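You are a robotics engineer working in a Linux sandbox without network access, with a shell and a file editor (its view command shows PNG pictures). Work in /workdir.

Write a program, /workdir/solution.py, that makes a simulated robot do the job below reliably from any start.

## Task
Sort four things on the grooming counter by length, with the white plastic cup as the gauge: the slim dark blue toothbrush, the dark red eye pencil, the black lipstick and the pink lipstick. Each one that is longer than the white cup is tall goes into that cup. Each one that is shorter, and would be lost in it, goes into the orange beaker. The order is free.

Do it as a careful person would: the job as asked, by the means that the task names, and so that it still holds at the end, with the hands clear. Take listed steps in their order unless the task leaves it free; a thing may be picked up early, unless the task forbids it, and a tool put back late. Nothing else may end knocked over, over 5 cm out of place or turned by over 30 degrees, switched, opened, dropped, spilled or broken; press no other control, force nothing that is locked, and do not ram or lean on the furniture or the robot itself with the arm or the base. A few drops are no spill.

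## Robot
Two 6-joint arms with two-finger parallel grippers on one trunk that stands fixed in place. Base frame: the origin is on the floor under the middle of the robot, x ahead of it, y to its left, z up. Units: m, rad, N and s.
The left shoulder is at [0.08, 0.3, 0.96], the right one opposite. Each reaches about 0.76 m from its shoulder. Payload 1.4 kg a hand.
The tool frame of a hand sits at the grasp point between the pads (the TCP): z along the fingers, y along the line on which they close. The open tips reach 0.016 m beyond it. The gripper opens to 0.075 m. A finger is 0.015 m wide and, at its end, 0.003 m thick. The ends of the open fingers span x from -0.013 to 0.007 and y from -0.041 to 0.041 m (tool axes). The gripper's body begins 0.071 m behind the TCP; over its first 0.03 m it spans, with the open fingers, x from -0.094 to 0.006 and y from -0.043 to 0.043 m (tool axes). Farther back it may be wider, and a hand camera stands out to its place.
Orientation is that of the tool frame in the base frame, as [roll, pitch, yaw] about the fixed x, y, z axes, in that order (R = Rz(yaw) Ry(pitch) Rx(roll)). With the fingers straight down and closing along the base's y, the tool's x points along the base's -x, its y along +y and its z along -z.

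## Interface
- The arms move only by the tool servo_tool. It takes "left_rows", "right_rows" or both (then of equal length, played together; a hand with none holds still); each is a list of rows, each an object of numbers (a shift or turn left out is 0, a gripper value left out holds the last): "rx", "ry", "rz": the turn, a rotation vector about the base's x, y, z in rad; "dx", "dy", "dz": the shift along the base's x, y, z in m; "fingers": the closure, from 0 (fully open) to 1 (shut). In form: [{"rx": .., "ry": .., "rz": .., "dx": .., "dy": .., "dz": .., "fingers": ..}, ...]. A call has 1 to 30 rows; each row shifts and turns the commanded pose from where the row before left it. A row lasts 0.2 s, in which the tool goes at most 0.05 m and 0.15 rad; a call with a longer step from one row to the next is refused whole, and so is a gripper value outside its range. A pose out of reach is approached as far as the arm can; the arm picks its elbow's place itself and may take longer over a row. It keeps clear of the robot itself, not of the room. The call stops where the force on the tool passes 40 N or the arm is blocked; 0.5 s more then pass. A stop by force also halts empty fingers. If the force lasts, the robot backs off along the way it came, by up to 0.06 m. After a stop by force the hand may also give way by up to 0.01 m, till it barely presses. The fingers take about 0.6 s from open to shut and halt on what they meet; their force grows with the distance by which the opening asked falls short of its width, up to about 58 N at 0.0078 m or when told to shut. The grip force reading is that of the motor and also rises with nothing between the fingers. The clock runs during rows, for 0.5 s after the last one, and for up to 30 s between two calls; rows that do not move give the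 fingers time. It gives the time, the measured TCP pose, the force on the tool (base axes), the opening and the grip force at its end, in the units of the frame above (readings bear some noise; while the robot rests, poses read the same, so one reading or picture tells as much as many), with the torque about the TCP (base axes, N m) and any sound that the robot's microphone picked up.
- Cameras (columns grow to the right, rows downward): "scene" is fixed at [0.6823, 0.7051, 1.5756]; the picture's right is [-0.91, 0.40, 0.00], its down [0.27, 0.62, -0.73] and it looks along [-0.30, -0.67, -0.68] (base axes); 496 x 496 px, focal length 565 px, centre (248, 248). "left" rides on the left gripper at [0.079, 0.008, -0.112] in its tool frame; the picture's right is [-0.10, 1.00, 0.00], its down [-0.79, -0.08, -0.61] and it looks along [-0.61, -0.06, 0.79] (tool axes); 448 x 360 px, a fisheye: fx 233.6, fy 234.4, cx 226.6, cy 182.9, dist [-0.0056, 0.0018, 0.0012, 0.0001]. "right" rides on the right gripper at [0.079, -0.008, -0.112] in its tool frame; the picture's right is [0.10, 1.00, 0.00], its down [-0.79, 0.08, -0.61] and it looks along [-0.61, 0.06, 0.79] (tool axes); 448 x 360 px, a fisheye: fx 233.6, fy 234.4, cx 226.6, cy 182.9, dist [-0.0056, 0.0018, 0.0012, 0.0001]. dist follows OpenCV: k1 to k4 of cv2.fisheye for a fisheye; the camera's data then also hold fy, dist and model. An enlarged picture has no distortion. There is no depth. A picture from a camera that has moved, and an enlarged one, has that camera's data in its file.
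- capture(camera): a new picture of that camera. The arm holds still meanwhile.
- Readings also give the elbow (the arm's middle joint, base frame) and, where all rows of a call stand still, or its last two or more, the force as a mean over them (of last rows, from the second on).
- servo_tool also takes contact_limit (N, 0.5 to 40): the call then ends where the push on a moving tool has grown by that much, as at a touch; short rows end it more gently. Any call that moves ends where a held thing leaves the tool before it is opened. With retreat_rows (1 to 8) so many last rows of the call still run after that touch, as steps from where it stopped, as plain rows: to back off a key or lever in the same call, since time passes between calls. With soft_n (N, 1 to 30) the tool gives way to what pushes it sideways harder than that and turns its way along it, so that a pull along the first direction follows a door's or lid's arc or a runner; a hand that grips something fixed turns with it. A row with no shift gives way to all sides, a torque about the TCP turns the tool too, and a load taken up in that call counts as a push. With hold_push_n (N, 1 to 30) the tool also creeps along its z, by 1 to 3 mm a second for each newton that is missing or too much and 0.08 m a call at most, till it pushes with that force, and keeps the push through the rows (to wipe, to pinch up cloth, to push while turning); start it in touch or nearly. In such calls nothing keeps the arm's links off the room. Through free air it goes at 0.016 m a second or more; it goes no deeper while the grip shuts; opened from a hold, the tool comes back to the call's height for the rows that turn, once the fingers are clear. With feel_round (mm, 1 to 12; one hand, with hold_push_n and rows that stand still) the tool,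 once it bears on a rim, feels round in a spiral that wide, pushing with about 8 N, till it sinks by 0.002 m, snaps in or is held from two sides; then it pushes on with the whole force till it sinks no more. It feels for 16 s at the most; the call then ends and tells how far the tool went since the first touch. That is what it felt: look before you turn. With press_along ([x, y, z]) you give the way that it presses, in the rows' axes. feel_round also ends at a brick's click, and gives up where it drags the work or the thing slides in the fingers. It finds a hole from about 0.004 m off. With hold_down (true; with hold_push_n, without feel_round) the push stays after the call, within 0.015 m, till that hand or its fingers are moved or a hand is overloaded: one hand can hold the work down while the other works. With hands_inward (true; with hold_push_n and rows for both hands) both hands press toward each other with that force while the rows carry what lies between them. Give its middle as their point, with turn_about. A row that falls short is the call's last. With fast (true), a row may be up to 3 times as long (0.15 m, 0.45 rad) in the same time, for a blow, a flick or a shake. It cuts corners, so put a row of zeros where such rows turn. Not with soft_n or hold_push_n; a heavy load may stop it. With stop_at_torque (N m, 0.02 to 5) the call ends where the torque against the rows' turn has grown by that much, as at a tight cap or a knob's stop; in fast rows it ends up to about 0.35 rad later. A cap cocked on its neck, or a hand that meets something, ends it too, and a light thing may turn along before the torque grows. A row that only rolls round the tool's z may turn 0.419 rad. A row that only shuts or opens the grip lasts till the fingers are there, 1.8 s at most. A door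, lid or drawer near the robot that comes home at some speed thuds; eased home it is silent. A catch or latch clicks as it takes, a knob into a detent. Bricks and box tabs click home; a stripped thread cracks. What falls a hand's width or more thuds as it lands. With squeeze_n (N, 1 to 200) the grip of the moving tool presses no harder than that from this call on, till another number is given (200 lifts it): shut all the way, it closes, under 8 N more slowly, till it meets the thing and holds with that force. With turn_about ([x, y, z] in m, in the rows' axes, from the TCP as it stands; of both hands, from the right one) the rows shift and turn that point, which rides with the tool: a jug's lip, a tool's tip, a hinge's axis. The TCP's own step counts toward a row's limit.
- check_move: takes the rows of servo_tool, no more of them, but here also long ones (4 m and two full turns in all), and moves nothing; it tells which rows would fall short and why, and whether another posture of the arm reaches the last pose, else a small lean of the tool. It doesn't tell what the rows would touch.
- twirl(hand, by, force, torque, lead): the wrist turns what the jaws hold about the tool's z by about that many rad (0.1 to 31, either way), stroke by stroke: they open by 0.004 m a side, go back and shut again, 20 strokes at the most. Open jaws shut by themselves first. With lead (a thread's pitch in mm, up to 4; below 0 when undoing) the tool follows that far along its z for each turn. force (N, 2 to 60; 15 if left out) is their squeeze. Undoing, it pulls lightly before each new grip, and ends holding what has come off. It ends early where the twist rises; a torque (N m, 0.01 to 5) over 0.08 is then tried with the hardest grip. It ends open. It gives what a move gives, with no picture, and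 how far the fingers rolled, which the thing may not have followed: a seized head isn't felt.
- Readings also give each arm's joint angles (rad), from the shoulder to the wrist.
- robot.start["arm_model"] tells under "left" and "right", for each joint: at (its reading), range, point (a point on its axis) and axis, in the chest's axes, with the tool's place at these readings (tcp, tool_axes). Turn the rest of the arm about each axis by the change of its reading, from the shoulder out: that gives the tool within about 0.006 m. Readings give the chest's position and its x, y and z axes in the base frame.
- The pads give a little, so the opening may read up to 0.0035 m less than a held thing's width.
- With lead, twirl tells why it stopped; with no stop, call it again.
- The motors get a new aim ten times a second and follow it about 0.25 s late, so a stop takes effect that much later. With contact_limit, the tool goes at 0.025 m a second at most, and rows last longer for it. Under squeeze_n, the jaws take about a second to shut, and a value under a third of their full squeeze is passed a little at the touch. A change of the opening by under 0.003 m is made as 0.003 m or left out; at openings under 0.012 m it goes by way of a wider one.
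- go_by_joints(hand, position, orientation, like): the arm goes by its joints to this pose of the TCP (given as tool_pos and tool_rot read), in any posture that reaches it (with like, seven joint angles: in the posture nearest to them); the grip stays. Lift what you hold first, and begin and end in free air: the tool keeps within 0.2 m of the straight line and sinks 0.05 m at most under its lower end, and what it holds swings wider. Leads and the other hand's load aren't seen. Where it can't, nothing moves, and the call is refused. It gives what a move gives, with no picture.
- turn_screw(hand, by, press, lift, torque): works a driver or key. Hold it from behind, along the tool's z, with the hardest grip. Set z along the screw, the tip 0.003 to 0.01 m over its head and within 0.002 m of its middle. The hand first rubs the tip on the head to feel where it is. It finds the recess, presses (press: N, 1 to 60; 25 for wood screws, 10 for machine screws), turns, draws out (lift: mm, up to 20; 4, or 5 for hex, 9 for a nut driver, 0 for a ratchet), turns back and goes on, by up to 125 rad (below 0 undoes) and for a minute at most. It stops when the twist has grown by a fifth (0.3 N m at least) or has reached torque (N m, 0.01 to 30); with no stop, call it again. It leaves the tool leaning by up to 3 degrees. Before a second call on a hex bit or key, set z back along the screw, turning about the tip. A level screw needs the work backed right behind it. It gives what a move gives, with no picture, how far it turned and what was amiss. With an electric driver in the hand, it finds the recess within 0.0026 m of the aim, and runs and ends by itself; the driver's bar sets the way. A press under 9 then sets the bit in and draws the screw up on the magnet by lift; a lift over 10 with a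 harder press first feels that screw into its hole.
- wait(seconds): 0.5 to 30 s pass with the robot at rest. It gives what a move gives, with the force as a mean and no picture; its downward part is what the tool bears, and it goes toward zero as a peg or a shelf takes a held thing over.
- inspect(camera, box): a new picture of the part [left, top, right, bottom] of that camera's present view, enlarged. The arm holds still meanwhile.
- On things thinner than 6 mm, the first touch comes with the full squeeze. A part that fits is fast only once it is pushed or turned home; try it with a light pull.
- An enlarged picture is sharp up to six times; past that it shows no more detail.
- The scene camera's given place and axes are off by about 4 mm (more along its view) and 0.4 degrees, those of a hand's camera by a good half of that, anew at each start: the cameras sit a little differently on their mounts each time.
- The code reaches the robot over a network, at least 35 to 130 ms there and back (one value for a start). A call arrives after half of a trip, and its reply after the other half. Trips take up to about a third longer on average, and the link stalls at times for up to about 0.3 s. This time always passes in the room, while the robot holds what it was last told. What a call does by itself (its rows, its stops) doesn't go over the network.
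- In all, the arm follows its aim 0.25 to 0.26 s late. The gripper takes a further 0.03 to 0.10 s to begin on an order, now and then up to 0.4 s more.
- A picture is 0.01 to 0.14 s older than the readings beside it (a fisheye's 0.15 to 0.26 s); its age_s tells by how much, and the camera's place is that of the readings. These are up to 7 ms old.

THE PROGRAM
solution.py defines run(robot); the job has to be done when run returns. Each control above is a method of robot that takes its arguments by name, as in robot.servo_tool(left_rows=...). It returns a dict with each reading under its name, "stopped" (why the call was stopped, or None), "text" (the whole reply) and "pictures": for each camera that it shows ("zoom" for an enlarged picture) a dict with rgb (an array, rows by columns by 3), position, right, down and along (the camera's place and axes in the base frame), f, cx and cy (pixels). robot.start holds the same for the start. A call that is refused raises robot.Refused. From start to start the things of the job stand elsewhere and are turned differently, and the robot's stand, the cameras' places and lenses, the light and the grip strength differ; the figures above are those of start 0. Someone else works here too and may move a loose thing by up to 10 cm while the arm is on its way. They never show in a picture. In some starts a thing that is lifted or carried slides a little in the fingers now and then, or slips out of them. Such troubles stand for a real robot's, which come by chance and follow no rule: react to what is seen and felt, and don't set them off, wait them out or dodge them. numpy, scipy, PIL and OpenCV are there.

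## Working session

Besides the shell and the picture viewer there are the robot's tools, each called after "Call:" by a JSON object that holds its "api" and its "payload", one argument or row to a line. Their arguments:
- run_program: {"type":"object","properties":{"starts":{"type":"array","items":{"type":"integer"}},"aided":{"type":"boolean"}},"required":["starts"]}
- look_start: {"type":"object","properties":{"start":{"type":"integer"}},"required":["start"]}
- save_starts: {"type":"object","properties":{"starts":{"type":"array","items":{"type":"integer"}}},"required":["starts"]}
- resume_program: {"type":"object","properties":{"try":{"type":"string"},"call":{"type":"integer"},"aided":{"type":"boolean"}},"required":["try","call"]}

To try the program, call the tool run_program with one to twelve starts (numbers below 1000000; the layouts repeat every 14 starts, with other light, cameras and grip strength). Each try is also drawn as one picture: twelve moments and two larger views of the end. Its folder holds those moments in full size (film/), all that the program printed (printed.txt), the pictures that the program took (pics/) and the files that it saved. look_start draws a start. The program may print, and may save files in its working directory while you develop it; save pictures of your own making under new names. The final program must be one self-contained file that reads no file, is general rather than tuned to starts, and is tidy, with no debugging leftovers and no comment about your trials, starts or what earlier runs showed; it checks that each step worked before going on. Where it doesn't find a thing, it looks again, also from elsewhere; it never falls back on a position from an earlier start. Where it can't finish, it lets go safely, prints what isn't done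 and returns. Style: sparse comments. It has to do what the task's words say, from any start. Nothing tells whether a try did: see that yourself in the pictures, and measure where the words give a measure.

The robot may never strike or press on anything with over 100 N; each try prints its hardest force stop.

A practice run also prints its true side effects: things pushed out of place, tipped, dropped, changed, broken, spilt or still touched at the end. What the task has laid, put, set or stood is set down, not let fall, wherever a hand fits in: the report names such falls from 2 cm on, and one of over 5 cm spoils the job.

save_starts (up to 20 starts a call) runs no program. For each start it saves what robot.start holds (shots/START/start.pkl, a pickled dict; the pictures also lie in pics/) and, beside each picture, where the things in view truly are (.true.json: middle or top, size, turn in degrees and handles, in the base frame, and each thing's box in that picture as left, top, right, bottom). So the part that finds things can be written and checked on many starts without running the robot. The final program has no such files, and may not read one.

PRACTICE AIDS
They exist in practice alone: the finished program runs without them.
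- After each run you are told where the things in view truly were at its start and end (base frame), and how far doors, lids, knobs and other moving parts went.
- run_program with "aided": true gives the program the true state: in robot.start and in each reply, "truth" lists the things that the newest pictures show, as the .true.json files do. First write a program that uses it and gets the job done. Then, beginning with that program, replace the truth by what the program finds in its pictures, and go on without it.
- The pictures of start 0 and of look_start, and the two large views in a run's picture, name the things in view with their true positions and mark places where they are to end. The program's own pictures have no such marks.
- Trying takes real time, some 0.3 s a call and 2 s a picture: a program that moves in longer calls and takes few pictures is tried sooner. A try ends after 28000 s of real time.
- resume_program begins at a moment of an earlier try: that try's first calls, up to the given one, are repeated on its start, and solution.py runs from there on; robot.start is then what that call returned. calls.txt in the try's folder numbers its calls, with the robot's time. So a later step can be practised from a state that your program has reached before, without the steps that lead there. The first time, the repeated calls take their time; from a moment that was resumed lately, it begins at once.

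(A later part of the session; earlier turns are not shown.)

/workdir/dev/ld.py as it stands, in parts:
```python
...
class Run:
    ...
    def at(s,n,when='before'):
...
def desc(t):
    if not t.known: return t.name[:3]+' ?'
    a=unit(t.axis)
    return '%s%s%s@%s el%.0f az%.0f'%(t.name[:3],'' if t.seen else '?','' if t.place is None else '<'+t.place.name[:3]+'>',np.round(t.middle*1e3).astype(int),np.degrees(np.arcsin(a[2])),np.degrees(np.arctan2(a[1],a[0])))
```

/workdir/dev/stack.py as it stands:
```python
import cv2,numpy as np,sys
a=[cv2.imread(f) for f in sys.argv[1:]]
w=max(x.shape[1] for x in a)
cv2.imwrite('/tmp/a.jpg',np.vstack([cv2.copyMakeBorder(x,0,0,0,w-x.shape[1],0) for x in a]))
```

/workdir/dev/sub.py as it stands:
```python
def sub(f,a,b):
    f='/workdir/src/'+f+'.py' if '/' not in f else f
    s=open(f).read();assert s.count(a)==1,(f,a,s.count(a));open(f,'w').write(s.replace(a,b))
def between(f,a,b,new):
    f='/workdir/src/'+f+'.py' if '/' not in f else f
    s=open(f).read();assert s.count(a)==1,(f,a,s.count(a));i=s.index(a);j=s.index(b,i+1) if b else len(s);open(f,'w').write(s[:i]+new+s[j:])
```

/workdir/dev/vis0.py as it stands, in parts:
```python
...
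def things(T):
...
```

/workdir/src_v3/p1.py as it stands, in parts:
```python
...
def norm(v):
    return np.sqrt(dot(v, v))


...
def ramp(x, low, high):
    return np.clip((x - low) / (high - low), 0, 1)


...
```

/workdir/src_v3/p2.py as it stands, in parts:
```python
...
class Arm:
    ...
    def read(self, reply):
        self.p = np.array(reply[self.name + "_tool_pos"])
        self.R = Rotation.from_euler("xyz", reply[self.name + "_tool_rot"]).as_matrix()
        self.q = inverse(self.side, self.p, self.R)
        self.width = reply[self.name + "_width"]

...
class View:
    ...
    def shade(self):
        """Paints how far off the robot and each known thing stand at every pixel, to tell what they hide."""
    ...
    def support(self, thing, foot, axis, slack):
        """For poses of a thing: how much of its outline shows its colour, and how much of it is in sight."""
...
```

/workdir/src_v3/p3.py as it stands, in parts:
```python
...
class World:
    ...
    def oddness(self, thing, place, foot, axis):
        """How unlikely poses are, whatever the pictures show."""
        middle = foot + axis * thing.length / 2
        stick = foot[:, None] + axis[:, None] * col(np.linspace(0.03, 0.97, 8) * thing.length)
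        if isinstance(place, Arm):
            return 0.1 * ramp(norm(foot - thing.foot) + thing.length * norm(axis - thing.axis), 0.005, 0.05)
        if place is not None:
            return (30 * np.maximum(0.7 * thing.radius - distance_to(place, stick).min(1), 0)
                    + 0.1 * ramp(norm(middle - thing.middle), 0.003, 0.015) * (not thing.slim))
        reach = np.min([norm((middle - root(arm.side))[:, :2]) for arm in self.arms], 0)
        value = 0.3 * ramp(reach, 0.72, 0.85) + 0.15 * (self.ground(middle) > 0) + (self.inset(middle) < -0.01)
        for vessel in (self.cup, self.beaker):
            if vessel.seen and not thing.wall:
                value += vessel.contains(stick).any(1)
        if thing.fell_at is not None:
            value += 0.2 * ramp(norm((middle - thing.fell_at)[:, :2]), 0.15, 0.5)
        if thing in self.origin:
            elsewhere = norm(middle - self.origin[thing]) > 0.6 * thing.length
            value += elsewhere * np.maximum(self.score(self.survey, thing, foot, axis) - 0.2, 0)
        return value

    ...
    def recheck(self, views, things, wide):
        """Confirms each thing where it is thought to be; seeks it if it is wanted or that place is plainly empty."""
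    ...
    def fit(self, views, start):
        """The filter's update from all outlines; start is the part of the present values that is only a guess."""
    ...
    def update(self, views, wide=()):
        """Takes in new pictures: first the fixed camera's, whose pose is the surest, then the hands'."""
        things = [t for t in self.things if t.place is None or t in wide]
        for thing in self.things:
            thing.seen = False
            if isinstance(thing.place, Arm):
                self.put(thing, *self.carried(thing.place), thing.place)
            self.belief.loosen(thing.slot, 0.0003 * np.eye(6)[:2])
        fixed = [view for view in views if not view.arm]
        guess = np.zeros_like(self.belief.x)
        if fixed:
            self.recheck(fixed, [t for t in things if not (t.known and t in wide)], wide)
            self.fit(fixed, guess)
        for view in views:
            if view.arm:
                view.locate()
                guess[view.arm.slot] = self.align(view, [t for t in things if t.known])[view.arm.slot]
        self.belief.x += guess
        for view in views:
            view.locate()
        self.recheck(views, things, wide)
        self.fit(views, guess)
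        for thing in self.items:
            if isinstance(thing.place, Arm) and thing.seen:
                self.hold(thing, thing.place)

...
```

```bash
cd /workdir; head -42 runs/011_start106/trace.txt | grep -v glide | cut -c1-330; python dev/stack.py runs/011_start106/look01.jpg runs/011_start106/look07.jpg; grep "PLAN.*black" -A12 runs/011_start111/trace.txt | grep -v glide | cut -c1-200;  grep "left the tool" -B3 -A8 runs/011_start103/trace.txt | cut -c1-150
```

```text
[7 11s] look1 5.8s whi@[608 196 899] el90 az-122 x1.03 sc0.53; ora@[621  28 891] el90 az-20 x1.02 sc0.92; pin@[496  50 886] el90 az154 x1.00 sc0.85; bla@[ 566 -141  886] el90 az169 x0.99 sc0.81; eye@[517 -82 854] el-0 az18 x1.02 sc0.75; too@[509 335 855] el0 az-148 x1.03 sc0.57
[7 11s] edge [461.5  -4.9]
[7 11s] PLAN 3.8s pink lipstick left D c=1.1 a=44 spin=-25 s=57 drop=3 lean=-4
[11 26s] look2 0.9s 
[16 30s] look3 1.0s 
[18 37s]   shut w=20.7 f=16.0 [493.   53.4 905.6]
[18 37s] PICK True
[18 37s]   insertion c=1.1 drop=2 lean=-2 foot=[14.6 -5.9]
[23 43s] look4 1.5s pin<lef>@[599  39 987] el74 az162 x1.00 sc0.90 inhand a=45 s=54 y=-1.1 w=20.7
[23 43s]   insertion c=1.3 drop=2 lean=-0 foot=[13.9 -5.5]
[27 47s] look5 0.7s pin?<lef>@[610  31 959] el78 az164 x1.00 sc0.88 inhand a=45 s=54 y=-1.1 w=20.7
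[31 52s] look6 1.6s pin?<lef>@[632  19 895] el90 az-106 x1.00 sc0.00; bla@[ 586 -223  885] el90 az127 x0.99 sc0.51 inhand a=45 s=54 y=-1.1 w=20.7
[31 52s] LOWER True
[31 52s]   widest 30
[33 59s] INSERT True
[39 66s] look7 2.9s pin<ora>@[630  19 892] el83 az-88 x1.00 sc0.71; bla@[ 563 -168  860] el-0 az86 x0.99 sc0.49
[39 66s] PLAN 3.4s black lipstick right Ds c=5.6 a=65 spin=5 s=62 drop=19 lean=6
[44 81s] look8 0.9s 
[44 81s] PICK False
[52 97s] look9 2.1s bla@[ 565 -143  886] el90 az165 x0.99 sc0.85
[52 97s] PLAN 3.1s black lipstick left D c=3.0 a=54 spin=-6 s=58 drop=11 lean=5
[56 109s] look10 0.8s 
[61 115s] look11 0.9s 
[65 124s]   shut w=20.4 f=15.9 [ 563.7 -141.6  912. ]
[39 65s] PLAN 3.2s black lipstick left D c=8.0 a=62 spin=0 s=62 drop=10 lean=3
[43 78s] look8 0.8s 
[48 83s] look9 0.9s 
[50 89s]   shut w=19.8 f=17.1 [ 558.5 -185.7  917. ]
[50 89s] PICK True
[50 89s]   insertion c=7.1 drop=5 lean=4 foot=[7.8 7.9]
[50 89s]   insertion c=3.1 drop=15 lean=-2 foot=[-11.8  -2.5]
[55 96s] look10 1.4s bla<lef>@[593 -44 985] el81 az-177 x0.99 sc0.86 inhand a=63 s=63 y=-0.1 w=19.8
[55 96s]   insertion c=3.2 drop=15 lean=4 foot=[-16.8  -0.9]
[112 196s]   shut w=6.7 f=42.5 [542.  130.1 866.3]
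[112 196s] PICK True
[112 196s]   insertion c=2.9 drop=7 lean=23 foot=[-15.    5.1]
[113 201s] REPLY stopped in row 16 (left hand): the held thing left the tool; the comma None []
[113 201s]   glide l [ 703   68 1074] err [-115.    42.3 -122.7] STOPPED stopped in row 16 (left hand): the held thing left the tool; the commanded po
[113 201s] INSERT False
[115 206s]   glide l [ 537  130 1039] err [-0.9 -1.  -0.8]  F [0.2, -0.5, -2.8]
[116 210s]   glide l [ 350  240 1100] err [0.8 0.5 0.2]  F [-2.8, -0.2, -4.2]
[121 212s] look20 2.8s eye@[566  96 854] el-0 az25 x1.00 sc0.71
[121 212s] PLAN 9.0s eye pencil left R c=2.9 a=126 spin=0 s=40 to=[512.8 178. ] turn=-3
[122 229s]   glide l [522  75 945] err [ 0.4 -1.9  6.7]  F [-1.9, 2.3, -0.2]
[125 229s] look21 0.8s 
[127 235s]   glide l [532  80 910] err [-0.8 -0.7 -0.6]  F [0.3, -1.6, 1.1]
--
[220 394s]   shut w=9.5 f=16.7 [508.7 356.6 866.1]
[220 394s] PICK True
[220 394s]   insertion c=2.4 drop=2 lean=6 foot=[12.8 12.5]
[221 399s] REPLY stopped in row 19 (left hand): the held thing left the tool; the comma None []
[221 399s]   glide l [ 672   51 1091] err [-137.1  265.5 -182.4] STOPPED stopped in row 19 (left hand): the held thing left the tool; the commanded po
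[221 399s] INSERT False
[223 404s]   glide l [ 504  325 1014] err [ 0.3 -0.7  0. ]  F [-0.6, -1.0, -1.6]
[225 414s]   glide l [ 350  240 1100] err [-0.6  0.6  2. ]  F [1.9, -0.6, 2.1]
[230 415s] look37 1.4s too@[543 305 855] el-0 az114 x1.02 sc0.74
[230 415s] PLAN 1.4s toothbrush left D c=3.2 a=77 spin=-5 s=119 drop=2 lean=11
[232 428s]   glide l [526 334 952] err [-0.9  0.   1.7]  F [-4.7, -0.2, -1.4]
[235 428s] look38 0.6s 
[237 434s]   glide l [529 331 914] err [0.4 1.  0.8]  F [0.3, -0.6, 1.1]
```

View /tmp/a.jpg

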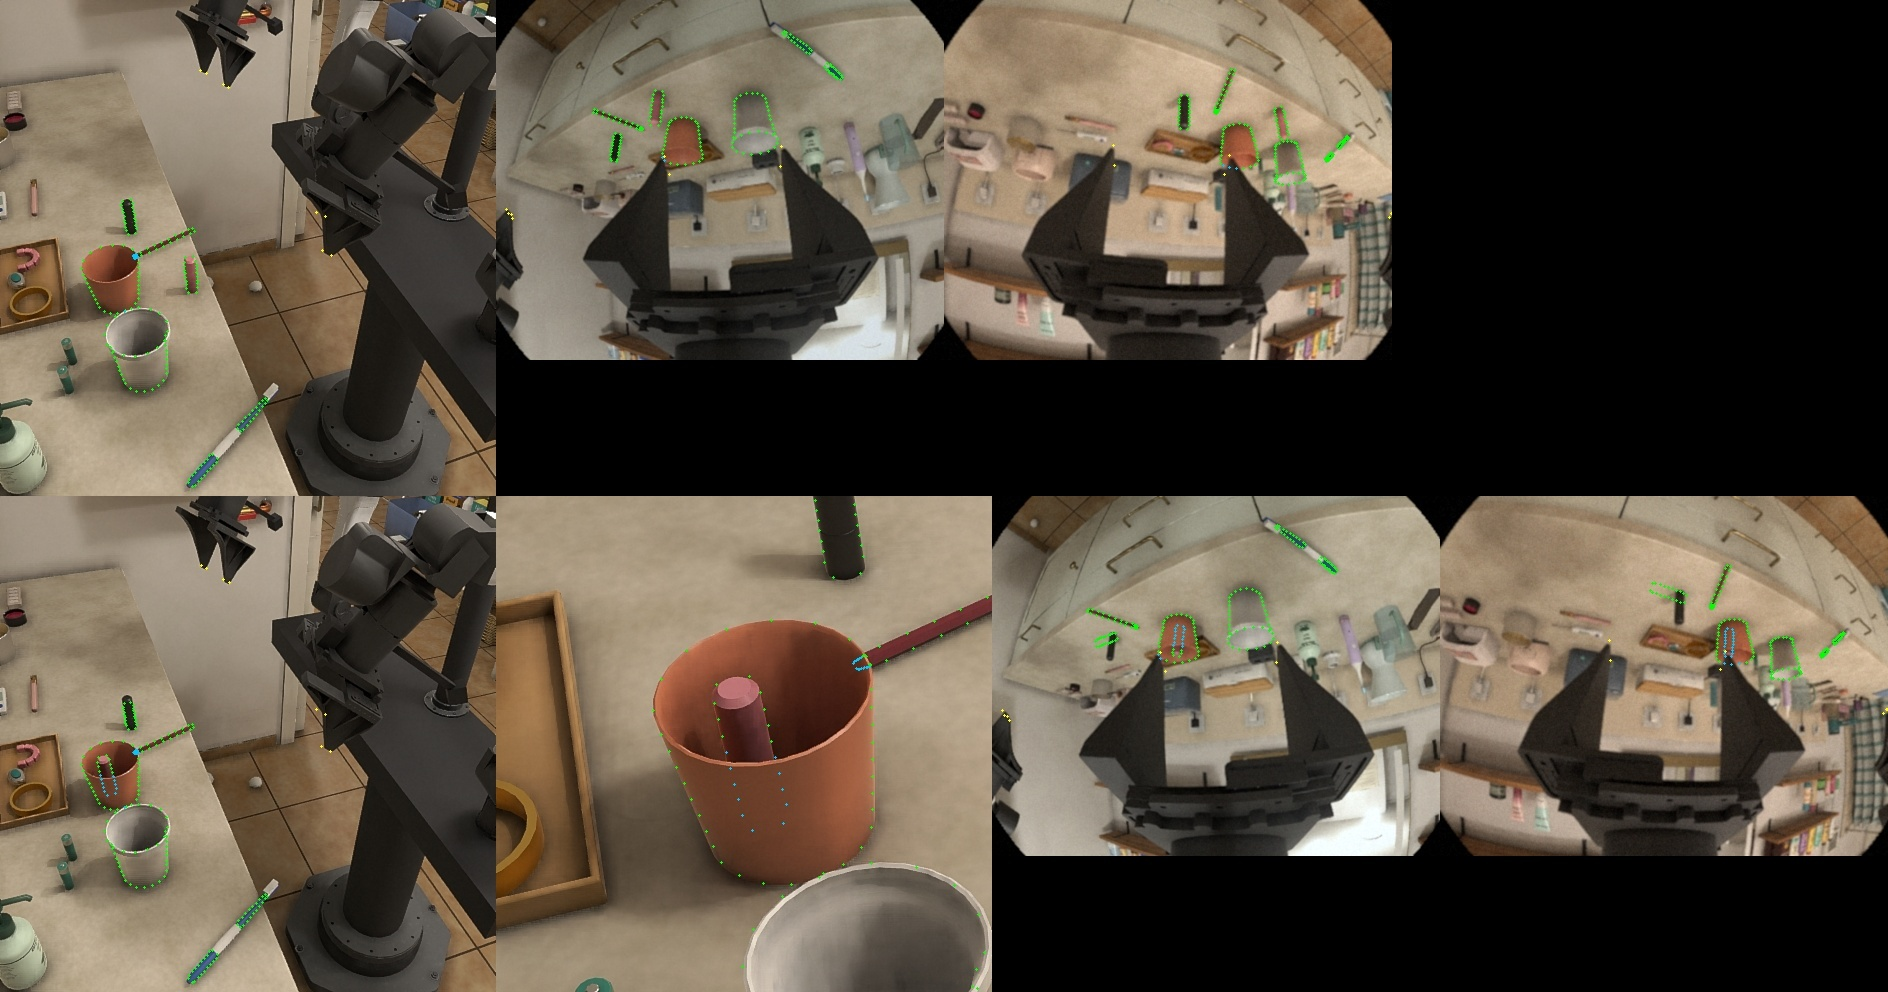

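View /workdir/runs/011_start106/look06.jpg

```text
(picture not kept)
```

```bash
cd /workdir; cat > /tmp/t.py <<'EOF'
exec(open('/workdir/dev/ld.py').read())
r=Run('011_start106');w=r.w;views=r.at(6);t=w.things[3]
for v in views:
    v.shade();print(v.support(t,t.foot,t.axis,.002))
views=r.at(6,'after')
for v in views:
    v.shade();print(v.support(t,t.foot,t.axis,.002))
print(w.oddness(t,None,t.foot[None],t.axis[None]))
EOF
python /tmp/t.py
```

```text
(np.float64(0.0), np.float64(0.0))
(np.float64(0.0), np.float64(0.0))
(np.float64(0.9166666666666665), np.float64(1.0))
(np.float64(0.0), np.float64(0.0))
(np.float64(0.0), np.float64(0.0))
(np.float64(0.771810973683993), np.float64(1.0))
[0.]
```

```bash
cd /workdir; cat > /tmp/e3.py <<'EOF'
exec(open('/workdir/dev/sub.py').read())
sub('p3','''        if thing.fell_at is not None:
            value += 0.2 * ramp(norm((middle - thing.fell_at)[:, :2]), 0.15, 0.5)
''','''        if thing.fell_at is not None:
            value += 0.2 * ramp(norm((middle - thing.fell_at)[:, :2]), 0.15, 0.5)
        elif thing.known and thing.place is None:
            value += 0.08 * (np.abs(axis[:, 2] - thing.axis[2]) > 0.5) - 0.06 * ramp(norm(middle - thing.middle), 0.03, 0.005)
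''')
sub('p3','''        if fixed:
            self.recheck(fixed, [t for t in things if not (t.known and t in wide)], wide)
            self.fit(fixed, guess)
''','''        before = {t: t.middle for t in things if t.known and t not in wide}
        self.recheck(fixed, [t for t in things if t in before or not t.known], wide)
        self.fit(fixed, guess)
        wide = [*wide, *(t for t in before if norm(t.middle - before[t]) > 0.02)]
''')
EOF
python /tmp/e3.py; cat > /tmp/t.py <<'EOF'
exec(open('/workdir/dev/ld.py').read())
for name,ns in (('011_start106',(6,7,8)),('010_start16',(3,)),('010_start14',(19,)),('010_start17',(15,)),('009_start19',(15,)),('010_start22',(21,)),('010_start27',(21,)),('011_start104',(15,)),('011_start107',(15,))):
    r=Run(name);w=r.w
    for n in ns:
        r.at(n,'after');old={t:desc(t) for t in w.things}
        views=r.at(n);b={t:t.middle for t in w.things};t0=time.process_time();w.update(views,r.wide)
        print(name,n,'%.1fs'%(time.process_time()-t0),[(desc(t),old[t]) for t in w.things if norm(t.middle-b[t])>.01 and not isinstance(t.place,Arm)])
EOF
OMP_NUM_THREADS=1 python /tmp/t.py; grep -c . /tmp/st1.txt; grep -A1 "FAIL" /tmp/st1.txt; grep -v FAIL /tmp/st1.txt | grep "!\|\["
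```

```text
011_start106 6 0.4s []
011_start106 7 2.5s [('bla@[ 566 -143  885] el90 az177', 'bla@[ 563 -168  860] el-0 az86')]
011_start106 8 0.6s []
010_start16 3 1.4s [('ora@[718 -88 891] el90 az-22', 'ora@[718 -88 891] el90 az-29')]
010_start14 19 2.2s [('eye@[549  50 854] el-0 az-143', 'eye@[549  51 854] el-0 az-143')]
010_start17 15 1.2s [('eye@[ 501 -117  854] el0 az73', 'eye@[ 501 -117  854] el0 az73')]
009_start19 15 2.2s [('eye@[ 537 -265  854] el0 az69', 'eye@[ 536 -269  854] el0 az69')]
010_start22 21 2.2s [('too@[577 284 855] el0 az-145', 'too@[577 284 855] el0 az-145')]
010_start27 21 2.2s [('too@[575 335 855] el0 az141', 'too@[575 335 855] el0 az141')]
011_start104 15 2.2s [('eye@[574 -85 854] el-0 az85', 'eye@[574 -86 854] el-0 az85')]
011_start107 15 2.2s [('eye@[ 506 -144  854] el-0 az99', 'eye@[ 506 -144  854] el0 az99')]
80
```

```bash
cd /workdir && ls && cat build.sh && wc -l src/*.py && grep -A1 FAIL /tmp/st1.txt; tail -3 /tmp/st1.txt; ps aux | grep python | head
```

```text
__pycache__
build.sh
dev
pics
runs
shots
solution.py
src
src_v1
src_v2
src_v3
start0
cd /workdir; if [ "$1" = final ]; then cat src/p[1-9].py > solution.py; else cat src/p[1-9].py dev/hook.py > solution.py; fi; python3 -m py_compile solution.py
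  261 src/p1.py
  341 src/p2.py
  273 src/p3.py
  293 src/p4.py
  276 src/p5.py
 1444 total
106 ok pin rD2, bla lD4(d18), eye rR4, eye lR3, eye lD2, too lRs2, too lD4 
107 ok pin rD1, bla rD4, eye rD4, too lD3 
108 ok pin rD1, bla rD3(d15), eye rD5, too lRs2, too lD3 
agent     4956  0.0  0.0   4320  2644 ?        S    13:11   0:00 grep python
```

```bash
cd /workdir && cat src/p1.py src/p2.py
```

```text
"""Sorts the grooming things by length: those longer than the white cup is tall go into it, the rest into the beaker.

One Kalman filter holds the things' poses and the errors of arms and cameras, and is corrected by fitting outlines
to every picture. Grasps, insertions and paths are searched anew against that model before each step.
"""
from dataclasses import dataclass

import cv2
import numpy as np
from scipy.spatial.transform import Rotation

X, Y, Z = np.eye(3)
TOP = 0.85
OPENING = 0.075


# ---------------------------------------------------------------- geometry

def unit(v):
    return v / col(norm(v) + 1e-12)


def dot(a, b):
    return np.einsum("...k,...k", a, b)


def norm(v):
    return np.sqrt(dot(v, v))


def col(v):
    return np.asarray(v, float)[..., None]


def ramp(x, low, high):
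    return np.clip((x - low) / (high - low), 0, 1)


def turn(vector):
    vector = np.asarray(vector, float)
    return Rotation.from_rotvec(vector.reshape(-1, 3)).as_matrix().reshape(vector.shape + (3,))


def about(axis, angle):
    return turn(col(angle) * axis)


def rotvec(R):
    return Rotation.from_matrix(R.reshape(-1, 3, 3)).as_rotvec().reshape(R.shape[:-1])


def flip(R):
    return np.swapaxes(R, -1, -2)


def apply(R, v):
    return (R @ col(v))[..., 0]


def level(heading):
    return col(np.cos(heading)) * X + col(np.sin(heading)) * Y


def across(axis):
    first = unit(np.cross(axis, [0.31, 0.52, 0.8]))
    return first, unit(np.cross(axis, first))


def facing(heading, pitch, roll=0.0):
    """Tool orientation with the fingers pitched outward from straight down."""
    return about(Z, heading) @ about(Y, np.pi - np.asarray(pitch)) @ about(Z, roll)


def resample(rows, at, to):
    return np.stack([np.interp(to, at, column) for column in rows.T], 1)


def minimise(cost, low, high, rng, seeds=None, count=400, rounds=6, spread=0.15):
    """Random search that narrows in on its best samples; cost takes rows of parameters."""
    low, high = np.array(low, float), np.array(high, float)
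    points = rng.uniform(low, high, (3 * count, len(low))) if seeds is None else np.atleast_2d(seeds)
    values = cost(points)
    for k in range(rounds):
        best = np.argsort(values)[:max(3, count // (10 + 8 * k))]
        noise = rng.normal(0, spread * 0.65 ** k, (count, len(low))) * (rng.random((count, len(low))) < 0.7)
        fresh = np.clip(points[rng.choice(best, count)] + noise * (high - low), low, high)
        points, values = np.vstack([points[best], fresh]), np.r_[values[best], cost(fresh)]
    return points[values.argmin()], values.min()


# ---------------------------------------------------------------- the arm's build

UPPER, FORE, BEND, WRIST = 0.264, np.hypot(0.245, 0.06), np.arctan2(0.06, 0.245), 0.074
WRIST_TO_TCP = np.array([0.044, 0, 0.1663])
FLANGE = about(Y, np.pi / 2)
JOINT_LOW = np.array([-2.5, -1.53, 0.38, -1.536, 0.035, -2.059])
JOINT_HIGH = np.array([2.5, 2.059, 3.05, 1.536, 3.107, 2.059])
FINGER_TIP = np.array([[0.007, 0.016], [-0.008, 0.016]])
# The finger's outline in the hand camera: x, distance outward from the pad, z.
FINGER_EDGE = np.array([[6.5, 21.8, -49], [6.5, 6.7, -13], [6.5, 1.9, 13.5], [4, 0, 15.2], [-8, 0, 13.2],
                        [-25, 0, -10.1], [-50, 0, -48.9]]) / 1000


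def root(side):
    return np.array([0.06, 0.3 * side, 0.96])


def forward(side, q):
    """TCP position and orientation, and a point on each joint's axis with that axis."""
    heading = about(Z, -side * q[..., 0])
    fore = heading @ about(Y, q[..., 1] + q[..., 2] - np.pi / 2)
    wrist = fore @ about(Y, q[..., 3])
    link = wrist @ about(Z, side * (q[..., 4] - np.pi / 2))
    R = link @ about(X, -side * q[..., 5]) @ FLANGE
    shoulder = root(side) + 0.02 * heading[..., 0]
    elbow = shoulder + UPPER * (heading @ about(Y, q[..., 1]))[..., 2]
    joint = elbow + fore @ [0.245, 0, 0.06]
    centre = joint + WRIST * wrist[..., 0]
    points = np.stack([shoulder - 0.02 * heading[..., 0], shoulder, elbow, joint, centre, centre], -2)
    axes = np.stack([-side * heading[..., 2], *[heading[..., 1]] * 3, side * wrist[..., 2], -side * link[..., 0]], -2)
    return centre + R @ WRIST_TO_TCP, R, points, axes


def inverse(side, p, R):
    """Joint angles; past full stretch the elbow angle runs on below its limit."""
    centre = p - R @ WRIST_TO_TCP - root(side)
    heading = np.arctan2(centre[..., 1], centre[..., 0])
    M = about(Z, -heading) @ R @ FLANGE.T
    dip = np.arctan2(-M[..., 2, 0], M[..., 0, 0])
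    r = norm(centre[..., :2]) - 0.02 - WRIST * np.cos(dip)
    z = centre[..., 2] + WRIST * np.sin(dip)
    c = (r * r + z * z - UPPER ** 2 - FORE ** 2) / (2 * UPPER * FORE)
    bend = np.arccos(np.clip(c, -1, 1)) - np.maximum(c - 1, 0)
    lift = np.arctan2(r, z) - np.arctan2(FORE * np.sin(bend), UPPER + FORE * np.cos(bend))
    elbow = bend + BEND
    return np.stack([-side * heading, lift, elbow, dip - lift - elbow + np.pi / 2,
                     np.pi / 2 + side * np.arcsin(np.clip(M[..., 1, 0], -1, 1)),
                     -side * np.arctan2(-M[..., 1, 2], M[..., 1, 1])], -1)


def hand_balls():
    """Balls that fill the shut hand: x, y, z in the tool frame, radius, and how y moves with the opening."""
    fingers = []
    for z in (0.013, 0.007, 0.0, -0.008, -0.018, -0.03, -0.043, -0.056):
        half = np.interp(z, [-0.05, -0.013, 0.016], [0.012, 0.0045, 0.002])
        radius = max(half, 0.003)
        back = np.interp(z, [-0.06, -0.051, -0.036, 0.016], [-0.098, -0.088, -0.053, -0.008])
        for x in np.linspace(0.007 - radius, back + radius, 3 if z > 0.005 else 4):
            fingers += [(x, s * half, z, radius, s / 2) for s in (1, -1)]
    body = [(x, y, -0.075, 0.018, 0) for x in (-0.08, -0.044, -0.008) for y in (-0.03, 0, 0.03)]
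    motor = [(-0.044, 0, z, 0.036, 0) for z in (-0.11, -0.145, -0.18)] + [(-0.075, 0, -0.103, 0.024, 0)]
    camera = [(0.087, 0, -0.122, 0.024, 0)] + [(x, 0, -0.126, 0.012, 0) for x in (0.0, 0.025, 0.05)]
    return np.array(fingers + body + motor + camera)


HAND = hand_balls()
RADII = np.r_[HAND[:, 3], [0.045] * 12]
BEHIND_TIPS = np.r_[HAND[:, 2] < -0.025, [True] * 12]


def arm_balls(side, q, width):
    """Centres of the balls that fill hand and arm."""
    p, R, points, axes = forward(side, q)
    hand = HAND[:, :3] + col(col(width) * HAND[:, 4]) * Y
    steps = col([0.2, 0.4, 0.6, 0.8, 1.0])
    links = [points[..., [k], :] * (1 - steps) + points[..., [k + 1], :] * steps for k in (1, 2)]
    wrist = points[..., [4], :] + side * axes[..., [4], :] * col([0.03, 0.07])
    return np.concatenate([p[..., None, :] + hand @ flip(R), wrist, *links], -2)


def wrist_load(side, q):
    """Gravity's torque on each joint, by which the wrist sags."""
    p, R, points, axes = forward(side, q)
    weight = np.cross((p + R @ [-0.04, 0, -0.11])[..., None, :] - points, -6.9 * Z)
    weight[..., 3, :] += np.cross(points[..., 4, :] - points[..., 3, :], -6.1 * Z)
    return dot(weight, axes) * [0, 0, 0, 1, 1, 0]


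# ---------------------------------------------------------------- the things

@dataclass(eq=False)
class Thing:
    """A solid of revolution; a part is (colour, from, its radius, to, its radius) along the axis from the foot."""
    name: str
    length: float
    radius: float
    parts: list
    grip: tuple = ()
    wall: tuple = ()
    slot: slice = None
    foot: np.ndarray = None
    axis: np.ndarray = None
    known: bool = False
    seen: bool = False
    gone: bool = False
    place: object = None
    fell_at: np.ndarray = None

    @property
    def size(self):
        return self.length * norm(self.axis)

    @property
    def middle(self):
        return self.foot + self.axis * self.length / 2

    @property
    def ends(self):
        return self.foot + self.axis * col([0, self.length])

    @property
    def lies(self):
        return bool(abs(unit(self.axis)[2]) < 0.3)

    @property
    def slim(self):
        return self.length > 15 * self.radius

    @property
    def dark(self):
        return self.parts[0][0] == "black"

    def reversed(self, foot, axis):
        return foot + axis * self.length, -axis

    def lower_end(self, foot, axis):
        return foot + axis * self.length * (axis[2] < 0)

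    def contains(self, point):
        height = (point - self.foot)[..., 2]
        return (height < self.size) & (norm((point - self.foot)[..., :2]) < np.interp(height, [0, self.size], self.wall[:2]))

    def fell_near(self, vessel):
        return self.fell_at is not None and norm((self.fell_at - vessel.foot)[:2]) < 0.07 + self.length / 2


def make_things():
    return [
        Thing("white cup", 0.096, 0.0435, [("plain", 0.094, 0.0427, 0.096, 0.0427), ("plain", 0.002, 0.0323, 0.086, 0.039)],
              wall=(0.031, 0.040, 0.0035)),
        Thing("orange beaker", 0.08, 0.0445, [("orange", 0.0005, 0.0347, 0.08, 0.0447)], wall=(0.033, 0.043, 0.002)),
        Thing("pink lipstick", 0.072, 0.01, [("pink", 0.0003, 0.0096, 0.0703, 0.0098)], (0.056, 0.063)),
        Thing("black lipstick", 0.072, 0.01, [("black", 0.0003, 0.0095, 0.0703, 0.0096)], (0.056, 0.063)),
        Thing("eye pencil", 0.13, 0.0037, [("red", 0, 0.0039, 0.119, 0.0039), ("wood", 0.12, 0.003, 0.126, 0.002)],
              (0.097, 0.109)),
        Thing("toothbrush", 0.186, 0.005, [("blue", 0.0035, 0.005, 0.0475, 0.0056), ("blue", 0.098, 0.0048, 0.155, 0.0026)],
              (0.1, 0.125)),
    ]


def distance_to(thing, points, solid=False):
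    """Distance of points from a thing's surface, or from a vessel's wall unless that is taken as solid."""
    offset = points - thing.foot
    along = offset @ unit(thing.axis)
    out = np.sqrt(np.maximum(np.einsum("...k,...k", offset, offset) - along ** 2, 0))
    length = thing.size
    if thing.wall and not solid:
        low, high, half = thing.wall
        return np.hypot(out - low - (high - low) * ramp(along, 0, length), along - np.clip(along, 0, length)) - half
    out, beyond = out - thing.radius, np.abs(along - length / 2) - length / 2
    return np.hypot(np.maximum(out, 0), np.maximum(beyond, 0)) + np.minimum(np.maximum(out, beyond), 0)


# ---------------------------------------------------------------- the filter and the arms

class Filter:
    def __init__(self, size=76):
        self.x, self.P, self.used = np.zeros(size), np.eye(size), 0

    def add(self, mean, sd):
        slot = slice(self.used, self.used + len(mean))
        self.used = slot.stop
        self.reset(slot, mean, np.diag(sd))
        return slot

    def reset(self, slot, mean, spread):
        self.P[slot], self.P[:, slot] = 0, 0
        self.x[slot] = mean
        self.loosen(slot, spread)

    def loosen(self, slot, spread):
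        """Adds uncertainty; each row of spread is one standard deviation in some direction."""
        self.P[slot, slot] += spread.T @ spread + 1e-10 * np.eye(spread.shape[1])


class Arm:
    """Its errors in the filter: joint zeros (6), base shift and turn (6), wrist sag (2), camera mount (3)."""
    MEAN = np.array([0, 4, 0, 18, 0, 0, 3.5, 0, 0, 0, -8, 0, 5, 7.5, 0, 0, 0]) / 1000
    SD = np.array([7, 10, 10, 30, 25, 50, 5, 3.5, 3, 6, 6, 2, 3.5, 4.5, 2, 2, 2.5]) / 1000
    BACKLASH = np.array([-2.6, -0.7, -0.2, -0.3, -1.1, -0.7]) / 1000
    FRICTION = np.array([3.3, 12, 8, 7, 4, 5]) / 1000

    def __init__(self, robot, name, side, belief):
        self.robot, self.name, self.side, self.belief = robot, name, side, belief
        self.slot = belief.add(self.MEAN, self.SD)
        self.errors = belief.x[self.slot]
        self.way = np.zeros(6)
        self.read(robot.start)
        self.aim = self.p, self.R

    def read(self, reply):
        self.p = np.array(reply[self.name + "_tool_pos"])
        self.R = Rotation.from_euler("xyz", reply[self.name + "_tool_rot"]).as_matrix()
        self.q = inverse(self.side, self.p, self.R)
        self.width = reply[self.name + "_width"]

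    def offsets(self, q, way):
        return self.errors[:6] + wrist_load(self.side, q) * np.r_[0, 0, 0, self.errors[12:14], 0] + self.BACKLASH * way

    def tool(self):
        """Where the tool truly is."""
        p, R = forward(self.side, self.q + self.offsets(self.q, self.way))[:2]
        lean = turn(self.errors[9:12])
        return root(self.side) + self.errors[6:9] + lean @ (p - root(self.side)), lean @ R

    def joints_for(self, p, R):
        """The joint readings at which the tool truly has this pose."""
        lean = turn(self.errors[9:12])
        q = inverse(self.side, root(self.side) + (p - root(self.side) - self.errors[6:9]) @ lean, lean.T @ R)
        return q - self.offsets(q, 0)

    def sensitivity(self, point):
        """How a point that rides on the tool shifts and turns with each error."""
        R, points, axes = forward(self.side, self.q)[1:]
        joints = np.hstack([np.cross(axes, point - points), axes])
        base = np.block([[np.eye(3), np.zeros((3, 3))], [np.cross(np.eye(3), point - root(self.side)), np.eye(3)]])
        sag = (joints * col(wrist_load(self.side, self.q)))[3:5]
        return np.vstack([joints, base, sag, np.hstack([R.T, np.zeros((3, 3))])]).T

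    def balls(self):
        return arm_balls(self.side, inverse(self.side, *self.tool()), self.width)

    def play(self, rows, **options):
        """Runs rows; False if they were cut short."""
        for k in range(0, len(rows), 30):
            reply = self.robot.servo_tool(**{self.name + "_rows": rows[k:k + 30]}, **options)
            self.read(reply)
            if reply["stopped"] or any("out of reach" in key for key in reply):
                self.aim, self.way = (self.p, self.R), np.zeros(6)
                return False
        return True

    def follow(self, path, pace, relative=False):
        """Goes from where it is through these joint angles, leading each joint by the lag that its friction makes."""
        path = np.vstack([self.q, np.clip(path, JOINT_LOW + 0.03, JOINT_HIGH - 0.03)])
        path = resample(path, np.arange(len(path)), np.linspace(0, len(path) - 1, 20 * len(path)))
        p, R = forward(self.side, path)[:2]
        effort = np.maximum(norm(np.diff(p, axis=0)), norm(rotvec(R[1:] @ flip(R[:-1]))) / 3.5)
        effort = np.r_[0, np.cumsum(effort + 1e-9)]
        t = np.linspace(0, 1, int(1.3 * effort[-1] / pace) + 3)
        path = resample(path, effort, effort[-1] * t * t * (3 - 2 * t))
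        ways, turning = [self.way], path[0]
        for q in path[1:]:
            moved = np.abs(q - turning) > 0.0007
            ways.append(np.where(moved, np.sign(q - turning), ways[-1]))
            turning = np.where(moved, q, turning)
        p, R = forward(self.side, path + self.FRICTION * ways)[:2]
        p += 0.0012 * Z
        if relative:
            p += self.aim[0] - p[0]
        p[0], R[0] = self.aim
        rows = []
        for shift, spin in zip(np.diff(p, axis=0), rotvec(R[1:] @ flip(R[:-1]))):
            count = int(max(norm(shift) / 0.045, norm(spin) / 0.14)) + 1
            rows += [dict(zip(("dx", "dy", "dz", "rx", "ry", "rz"), (np.r_[shift, spin] / count).tolist()))] * count
        self.aim, self.way = (p[-1], R[-1]), ways[-1]
        self.belief.loosen(self.slot, np.eye(17)[:6] * 0.0015 * min(1, np.sqrt(effort[-1] / 0.2)))
        return self.play(rows + [{}])

    def glide(self, p, R, pace=0.012, within=0.01):
        """Goes through these true poses, then corrects a miss of the last one by more than within."""
        path = self.joints_for(p, R).reshape(-1, 6)
        done = self.follow(path, pace)
        for _ in range(2):
            if done and norm(forward(self.side, path[-1])[0] - self.p) > within:
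                done = self.follow(path[-1:], pace, relative=True)
        return done

    def shift(self, offset, pace=0.012):
        p, R = self.tool()
        return self.glide(p + col(np.linspace(0.2, 1, 5)) * offset, R, pace, np.inf)

    def open_to(self, width):
        return self.play([{"fingers": float(np.clip(1 - width / OPENING, 0, 1))}] + [{}])

    def shut(self):
        return self.play([{"fingers": 1.0}] + [{}] * 2, squeeze_n=20)


# ---------------------------------------------------------------- pictures

def sample(image, pixels):
    flat = pixels.reshape(-1, 2).astype(np.float32)
    grid = np.resize(flat, (len(flat) // 1000 + 1, 1000, 2))
    values = cv2.remap(image, grid, None, cv2.INTER_LINEAR, borderMode=cv2.BORDER_REPLICATE)
    return values.reshape(-1, *image.shape[2:])[:len(flat)].reshape(pixels.shape[:-1] + image.shape[2:])


def outline(part, foot, axis, eye, sides, ends):
    """Points on a part's outline as seen from eye, their outward normals, places along the axis and radii."""
    colour, s0, r0, s1, r1 = part
    rim = s1 - s0 < r0 / 4
    sides *= not rim
    foot, axis = foot[..., None, :], axis[..., None, :]
    a, slope = unit(axis), (r1 - r0) / (s1 - s0)
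    ray = foot + s0 * axis - eye
    height = dot(ray, a)
    away = ray - col(height) * a
    limb = np.arccos(np.clip((slope * height - r0) / (norm(away) + 1e-9), -1, 1))
    steps, arc = (np.arange(sides) + 0.5) / max(sides, 1), (2 * np.arange(ends) + 1) / ends - 1
    far, near = limb * arc, np.pi + (np.pi - limb) * arc
    angle = np.concatenate([limb + 0 * steps, -limb + 0 * steps, np.where(height > 0, far, near),
                            np.where(height + s1 - s0 < 0, far, near)], -1)
    share = np.r_[steps, steps, np.zeros(ends), np.ones(ends)]
    if colour == "plain" and not rim:
        angle, share = angle[..., :-ends], share[:-ends]
    s, r = s0 + (s1 - s0) * share, r0 + (r1 - r0) * share
    radial = col(np.cos(angle)) * unit(away) + col(np.sin(angle)) * np.cross(a, unit(away))
    points = foot + col(s) * axis + col(r) * radial
    on_side = col(np.arange(len(s)) < 2 * sides)
    normals = unit(np.cross(np.where(on_side, a + slope * radial, np.cross(a, radial)), points - eye))
    return points, normals * col(np.sign(dot(normals, radial))), s, r


class View:
    """A picture, its colours relative to the counter's, and its camera's pose as the filter has it."""

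    def __init__(self, picture, world, arm=None):
        self.world, self.arm = world, arm
        u, _, vt = np.linalg.svd(np.c_[picture["right"], picture["down"], picture["along"]])
        self.given = np.array(picture["position"], float), u @ vt
        self.focal = np.array([picture["f"], picture.get("fy", picture["f"])])
        self.centre = np.array([picture["cx"], picture["cy"]]) - 0.5
        self.fisheye = picture["dist"] if picture.get("model") == "fisheye" else None
        light = np.log(cv2.GaussianBlur(picture["rgb"].astype(np.float32), (0, 0), 0.7) + 8)
        self.tones = np.dstack([light[..., 0] - light[..., 1], light[..., 2] - light[..., 1], light.mean(2)])
        self.shape = np.array(light.shape[1::-1])
        self.locate()
        if arm not in world.counter_tone:
            pixels = self.project(np.stack(np.mgrid[0.48:0.72:0.006, -0.45:0.45:0.006, TOP:TOP + 1], -1).reshape(-1, 3))
            tones = sample(self.tones, pixels[self.within(pixels)])
            world.counter_tone[arm] = np.median(tones[tones[:, 2] > np.percentile(tones[:, 2], 90) - 0.6], 0)
        self.tones -= world.counter_tone[arm]
        red, blue, light = cv2.split(self.tones)
        rose, tint = ramp(blue + 0.15 * red, 0, 0.08), np.hypot(red, blue)
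        self.colours = {
            "pink": rose * ramp(red, 0.18, 0.32) * ramp(red, 0.62, 0.52),
            "red": rose * ramp(red + blue, 0.12, 0.26) * ramp(red, 0.04, 0.12) * ramp(light, -0.15, -0.35),
            "wood": ramp(red - blue, 0.08, 0.24) * ramp(blue, 0, -0.06),
            "orange": ramp(red, 0.2, 0.36) * ramp(-blue - 0.1 * red, 0, 0.06) * ramp(blue + 0.68 * red, 0, 0.06),
            "blue": ramp(blue - red, 0.25, 0.6) * ramp(blue, 0.15, 0.3),
            "black": ramp(light, -0.6, -1.0) * ramp(tint, 0.3, 0.2),
            "plain": ramp(tint, 0.26, 0.18) * ramp(light, -1.4, -1.0),
            "bare": ramp(tint, 0.13, 0.08) * ramp(light, -1.1, -0.8),
        }
        # The direction of edges, as a doubled angle, and how plainly they run that way.
        scale = max(1.5, 0.0025 * self.focal[0] / (0.25 if arm else 1.0))
        smooth = cv2.GaussianBlur(self.tones, (0, 0), scale / 3)
        gx, gy = (cv2.Sobel(smooth, -1, *order) * scale / 8 for order in ((1, 0), (0, 1)))
        xx, yy, xy = (cv2.GaussianBlur(dot(a, b), (0, 0), scale) for a, b in ((gx, gx), (gy, gy), (gx, gy)))
        self.grain = np.dstack([xx - yy, 2 * xy]) / (xx + yy + 0.0008)[..., None]

    def locate(self):
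        """Sets the camera's pose, and how it shifts and turns with each value in the filter."""
        x, (eye, axes) = self.world.belief.x, self.given
        self.slopes = np.zeros((6, len(x)))
        if self.arm:
            p, R = self.arm.tool()
            self.eye = p + R @ ((eye - self.arm.p) @ self.arm.R + self.arm.errors[14:])
            self.axes = R @ self.arm.R.T @ axes
            self.slopes[:, self.arm.slot] = self.arm.sensitivity(self.eye)
        else:
            self.eye, self.axes = eye + x[:3], turn(x[3:6]) @ axes
            self.slopes[:, :6] = np.eye(6)

    def project(self, points):
        d = (points - self.eye) @ self.axes
        if self.fisheye is None:
            return d[..., :2] / np.maximum(d[..., 2:], 1e-2) * self.focal + self.centre
        r = np.hypot(d[..., 0], d[..., 1]) + 1e-12
        angle = np.arctan2(r, d[..., 2])
        bent = angle * np.polyval(np.r_[self.fisheye[::-1], 1], angle * angle)
        return d[..., :2] * col(bent / r) * self.focal + self.centre

    def within(self, pixels):
        inside = np.all((pixels > 3) & (pixels < self.shape - 4), -1)
        return inside if self.fisheye is None else inside & (norm(pixels - self.centre) < 240)

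    def pixel(self, points):
        """How much of the room one pixel spans at these points."""
        return norm(points - self.eye) / self.focal[0]

    def shade(self):
        """Paints how far off the robot and each known thing stand at every pixel, to tell what they hide."""
        def depths(centres, radii, bias):
            image = np.full(self.shape[::-1], 9, np.float32)
            far = norm(centres - self.eye)
            pixels, sizes = self.project(centres), radii / self.pixel(centres) + 1.5
            for k in np.argsort(-far):
                if far[k] > 1.3 * radii[k] and np.abs(pixels[k]).max() < 3000:
                    cv2.circle(image, pixels[k].round().astype(int), round(sizes[k]), float(far[k] - bias), -1)
            return image

        self.depth, self.nearest = {}, {}
        for arm in self.world.arms:
            centres = arm.balls()
            own = norm(centres - self.eye) < 0.07
            self.depth[arm] = depths(centres[~own], RADII[~own] + (0.001 if arm is self.arm else 0.004), 0.015)
        for thing in self.world.things:
            if thing.known:
                self.depth[thing] = depths(*thing_balls(thing), -0.004)

    def visible(self, points, pixels, itself=None):
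        """Whether nothing hides these points; a black thing does not show in front of the black robot either."""
        if itself not in self.nearest:
            dark = itself is not None and itself.dark
            self.nearest[itself] = np.min([image * (image > 8) if dark and isinstance(owner, Arm) else image
                                           for owner, image in self.depth.items() if owner is not itself], 0)
        depth = self.nearest[itself]
        spot = np.clip(pixels.round().astype(int), 0, self.shape - 1)
        return self.within(pixels) & (norm(points - self.eye) < depth[spot[..., 1], spot[..., 0]])

    def support(self, thing, foot, axis, slack):
        """For poses of a thing: how much of its outline shows its colour, and how much of it is in sight."""
        found = sight = 0
        shares = np.sqrt([part[3] - part[1] + 8 * thing.radius * bool(thing.wall) for part in thing.parts])
        for part, share in zip(thing.parts, shares / shares.sum()):
            points, normals, s, r = outline(part, foot, axis, self.eye, 5, 6 if thing.wall else 1)
            pixel = self.pixel(points)
            gap = 2.5 * pixel + slack
            inner = points - normals * col(np.minimum(gap, 0.85 * r))
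            pixels = self.project(np.stack([inner, points + normals * col(gap)]))
            match, outside = sample(self.colours[part[0]], pixels)
            clear = self.visible(inner, pixels, thing)
            if part[0] == "plain":
                x, y = np.moveaxis(unit(pixels[1] - pixels[0]), -1, 0)
                match *= ramp(dot(sample(self.grain, pixels.mean(0)), np.stack([x * x - y * y, 2 * x * y], -1)), 0.2, 0.8)
            else:
                match *= 1 - outside * clear[1]
            weight = (clear.all(0) if thing.dark else clear[0]) * ramp(r / pixel, 0.3, 2) * share / len(r)
            found, sight = found + dot(weight, match), sight + weight.sum(-1)
        return found, sight

    def edges(self, colour, points, normals, reach):
        """Looks for the edge across each outline point: how far out it lies (px), its weight, and px per metre."""
        pixels = self.project(points)
        steps = (self.project(points[:, None] + 1e-4 * np.eye(3)) - pixels[:, None]) / 1e-4
        tangent = np.einsum("nk,nkj->nj", np.cross(normals, unit(points - self.eye)), steps)
        outward = unit(tangent[:, ::-1] * [1, -1])
        outward *= col(np.sign(dot(outward, np.einsum("nk,nkj->nj", normals, steps))))
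        t = np.arange(-int(3 * reach) - 4, int(3 * reach) + 4.1, 0.5)
        line = pixels[:, None] + outward[:, None] * col(t)
        tones = sample(self.tones, line) * np.float32([1.5, 1.5, 1])
        strength = norm(tones[:, 6:-2] - tones[:, 2:-6])
        if colour == "plain":
            strength *= 0.6
        else:
            match = sample(self.colours[colour], line)
            strength *= np.clip(match[:, :-8] - 0.8 * match[:, 8:], 0, 1)
        t = t[4:-4]
        votes = strength ** 3 * np.exp(-0.5 * (t / reach) ** 2)
        total = votes.sum(1) + 1e-12
        offset = votes @ t / total
        scatter = dot(votes, (t - col(offset)) ** 2) / total
        offset += 0.3 * (colour != "plain")
        weight = total / (total + 0.01) / (0.5 + scatter) / (1 + (offset / reach) ** 2)
        return offset, weight * self.within(pixels), np.einsum("nkj,nj->nk", steps, outward)

    def measure(self, thing, narrowing):
        """Rows for the filter from a thing's outline: slopes, offsets and weights."""
        for part in [part for part in thing.parts if part[0] != "wood"]:
            points, normals, s, r = outline(part, thing.foot, thing.axis, self.eye, 10, 12 if thing.wall else 3)
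            clear = self.visible(points, self.project(points + normals * col(2 * self.pixel(points))), thing)
            reach = np.clip(narrowing * 0.004 / self.pixel(thing.middle), 1.2, 7)
            offset, weight, gain = self.edges(part[0], points, normals, reach)
            slopes = -np.c_[gain, np.cross(points - self.eye, gain)] @ self.slopes
            slopes[:, thing.slot] += np.c_[gain, gain * col(s)]
            blur = 1 + (0.0006 / self.pixel(points)) ** 2
            yield slopes, offset, 0.3 * weight * clear * ramp(r / self.pixel(points), 0.3, 2) / blur

    def measure_fingers(self, narrowing):
        """Rows for the filter from the fingers' outline, which tell where the camera sits on the hand."""
        p, R = self.arm.tool()
        for side in (1, -1):
            corners = p + ((FINGER_EDGE + self.arm.width / 2 * Y) * [1, side, 1]) @ R.T
            shares = col([0.2, 0.5, 0.8])[:, None]
            points = (corners[:-1] + shares * np.diff(corners, axis=0)).reshape(-1, 3)
            normals = side * unit(np.cross(np.tile(np.diff(corners, axis=0), (3, 1)), self.eye - points))
            offset, weight, gain = self.edges("black", points, normals, max(1.2, 6 * narrowing))
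            slopes = np.zeros((len(points), len(self.world.belief.x)))
            slopes[:, self.arm.slot][:, 14:] = -gain @ R
            yield slopes, offset, 0.3 * weight


def thing_balls(thing):
    if not thing.wall:
        steps = np.linspace(thing.radius, thing.length - thing.radius, 24)
        return thing.foot + col(steps) * thing.axis, np.full(24, thing.radius)
    heights = np.linspace(0.006, thing.length - 0.006, 9)
    radii = np.interp(heights, [0, thing.length], thing.wall[:2]) - 0.003
    centres = thing.foot + col(heights) * thing.axis + col(radii) * level(np.linspace(0, 2 * np.pi, 28))[:, None]
    return centres.reshape(-1, 3), np.full(9 * 28, 0.006)
```

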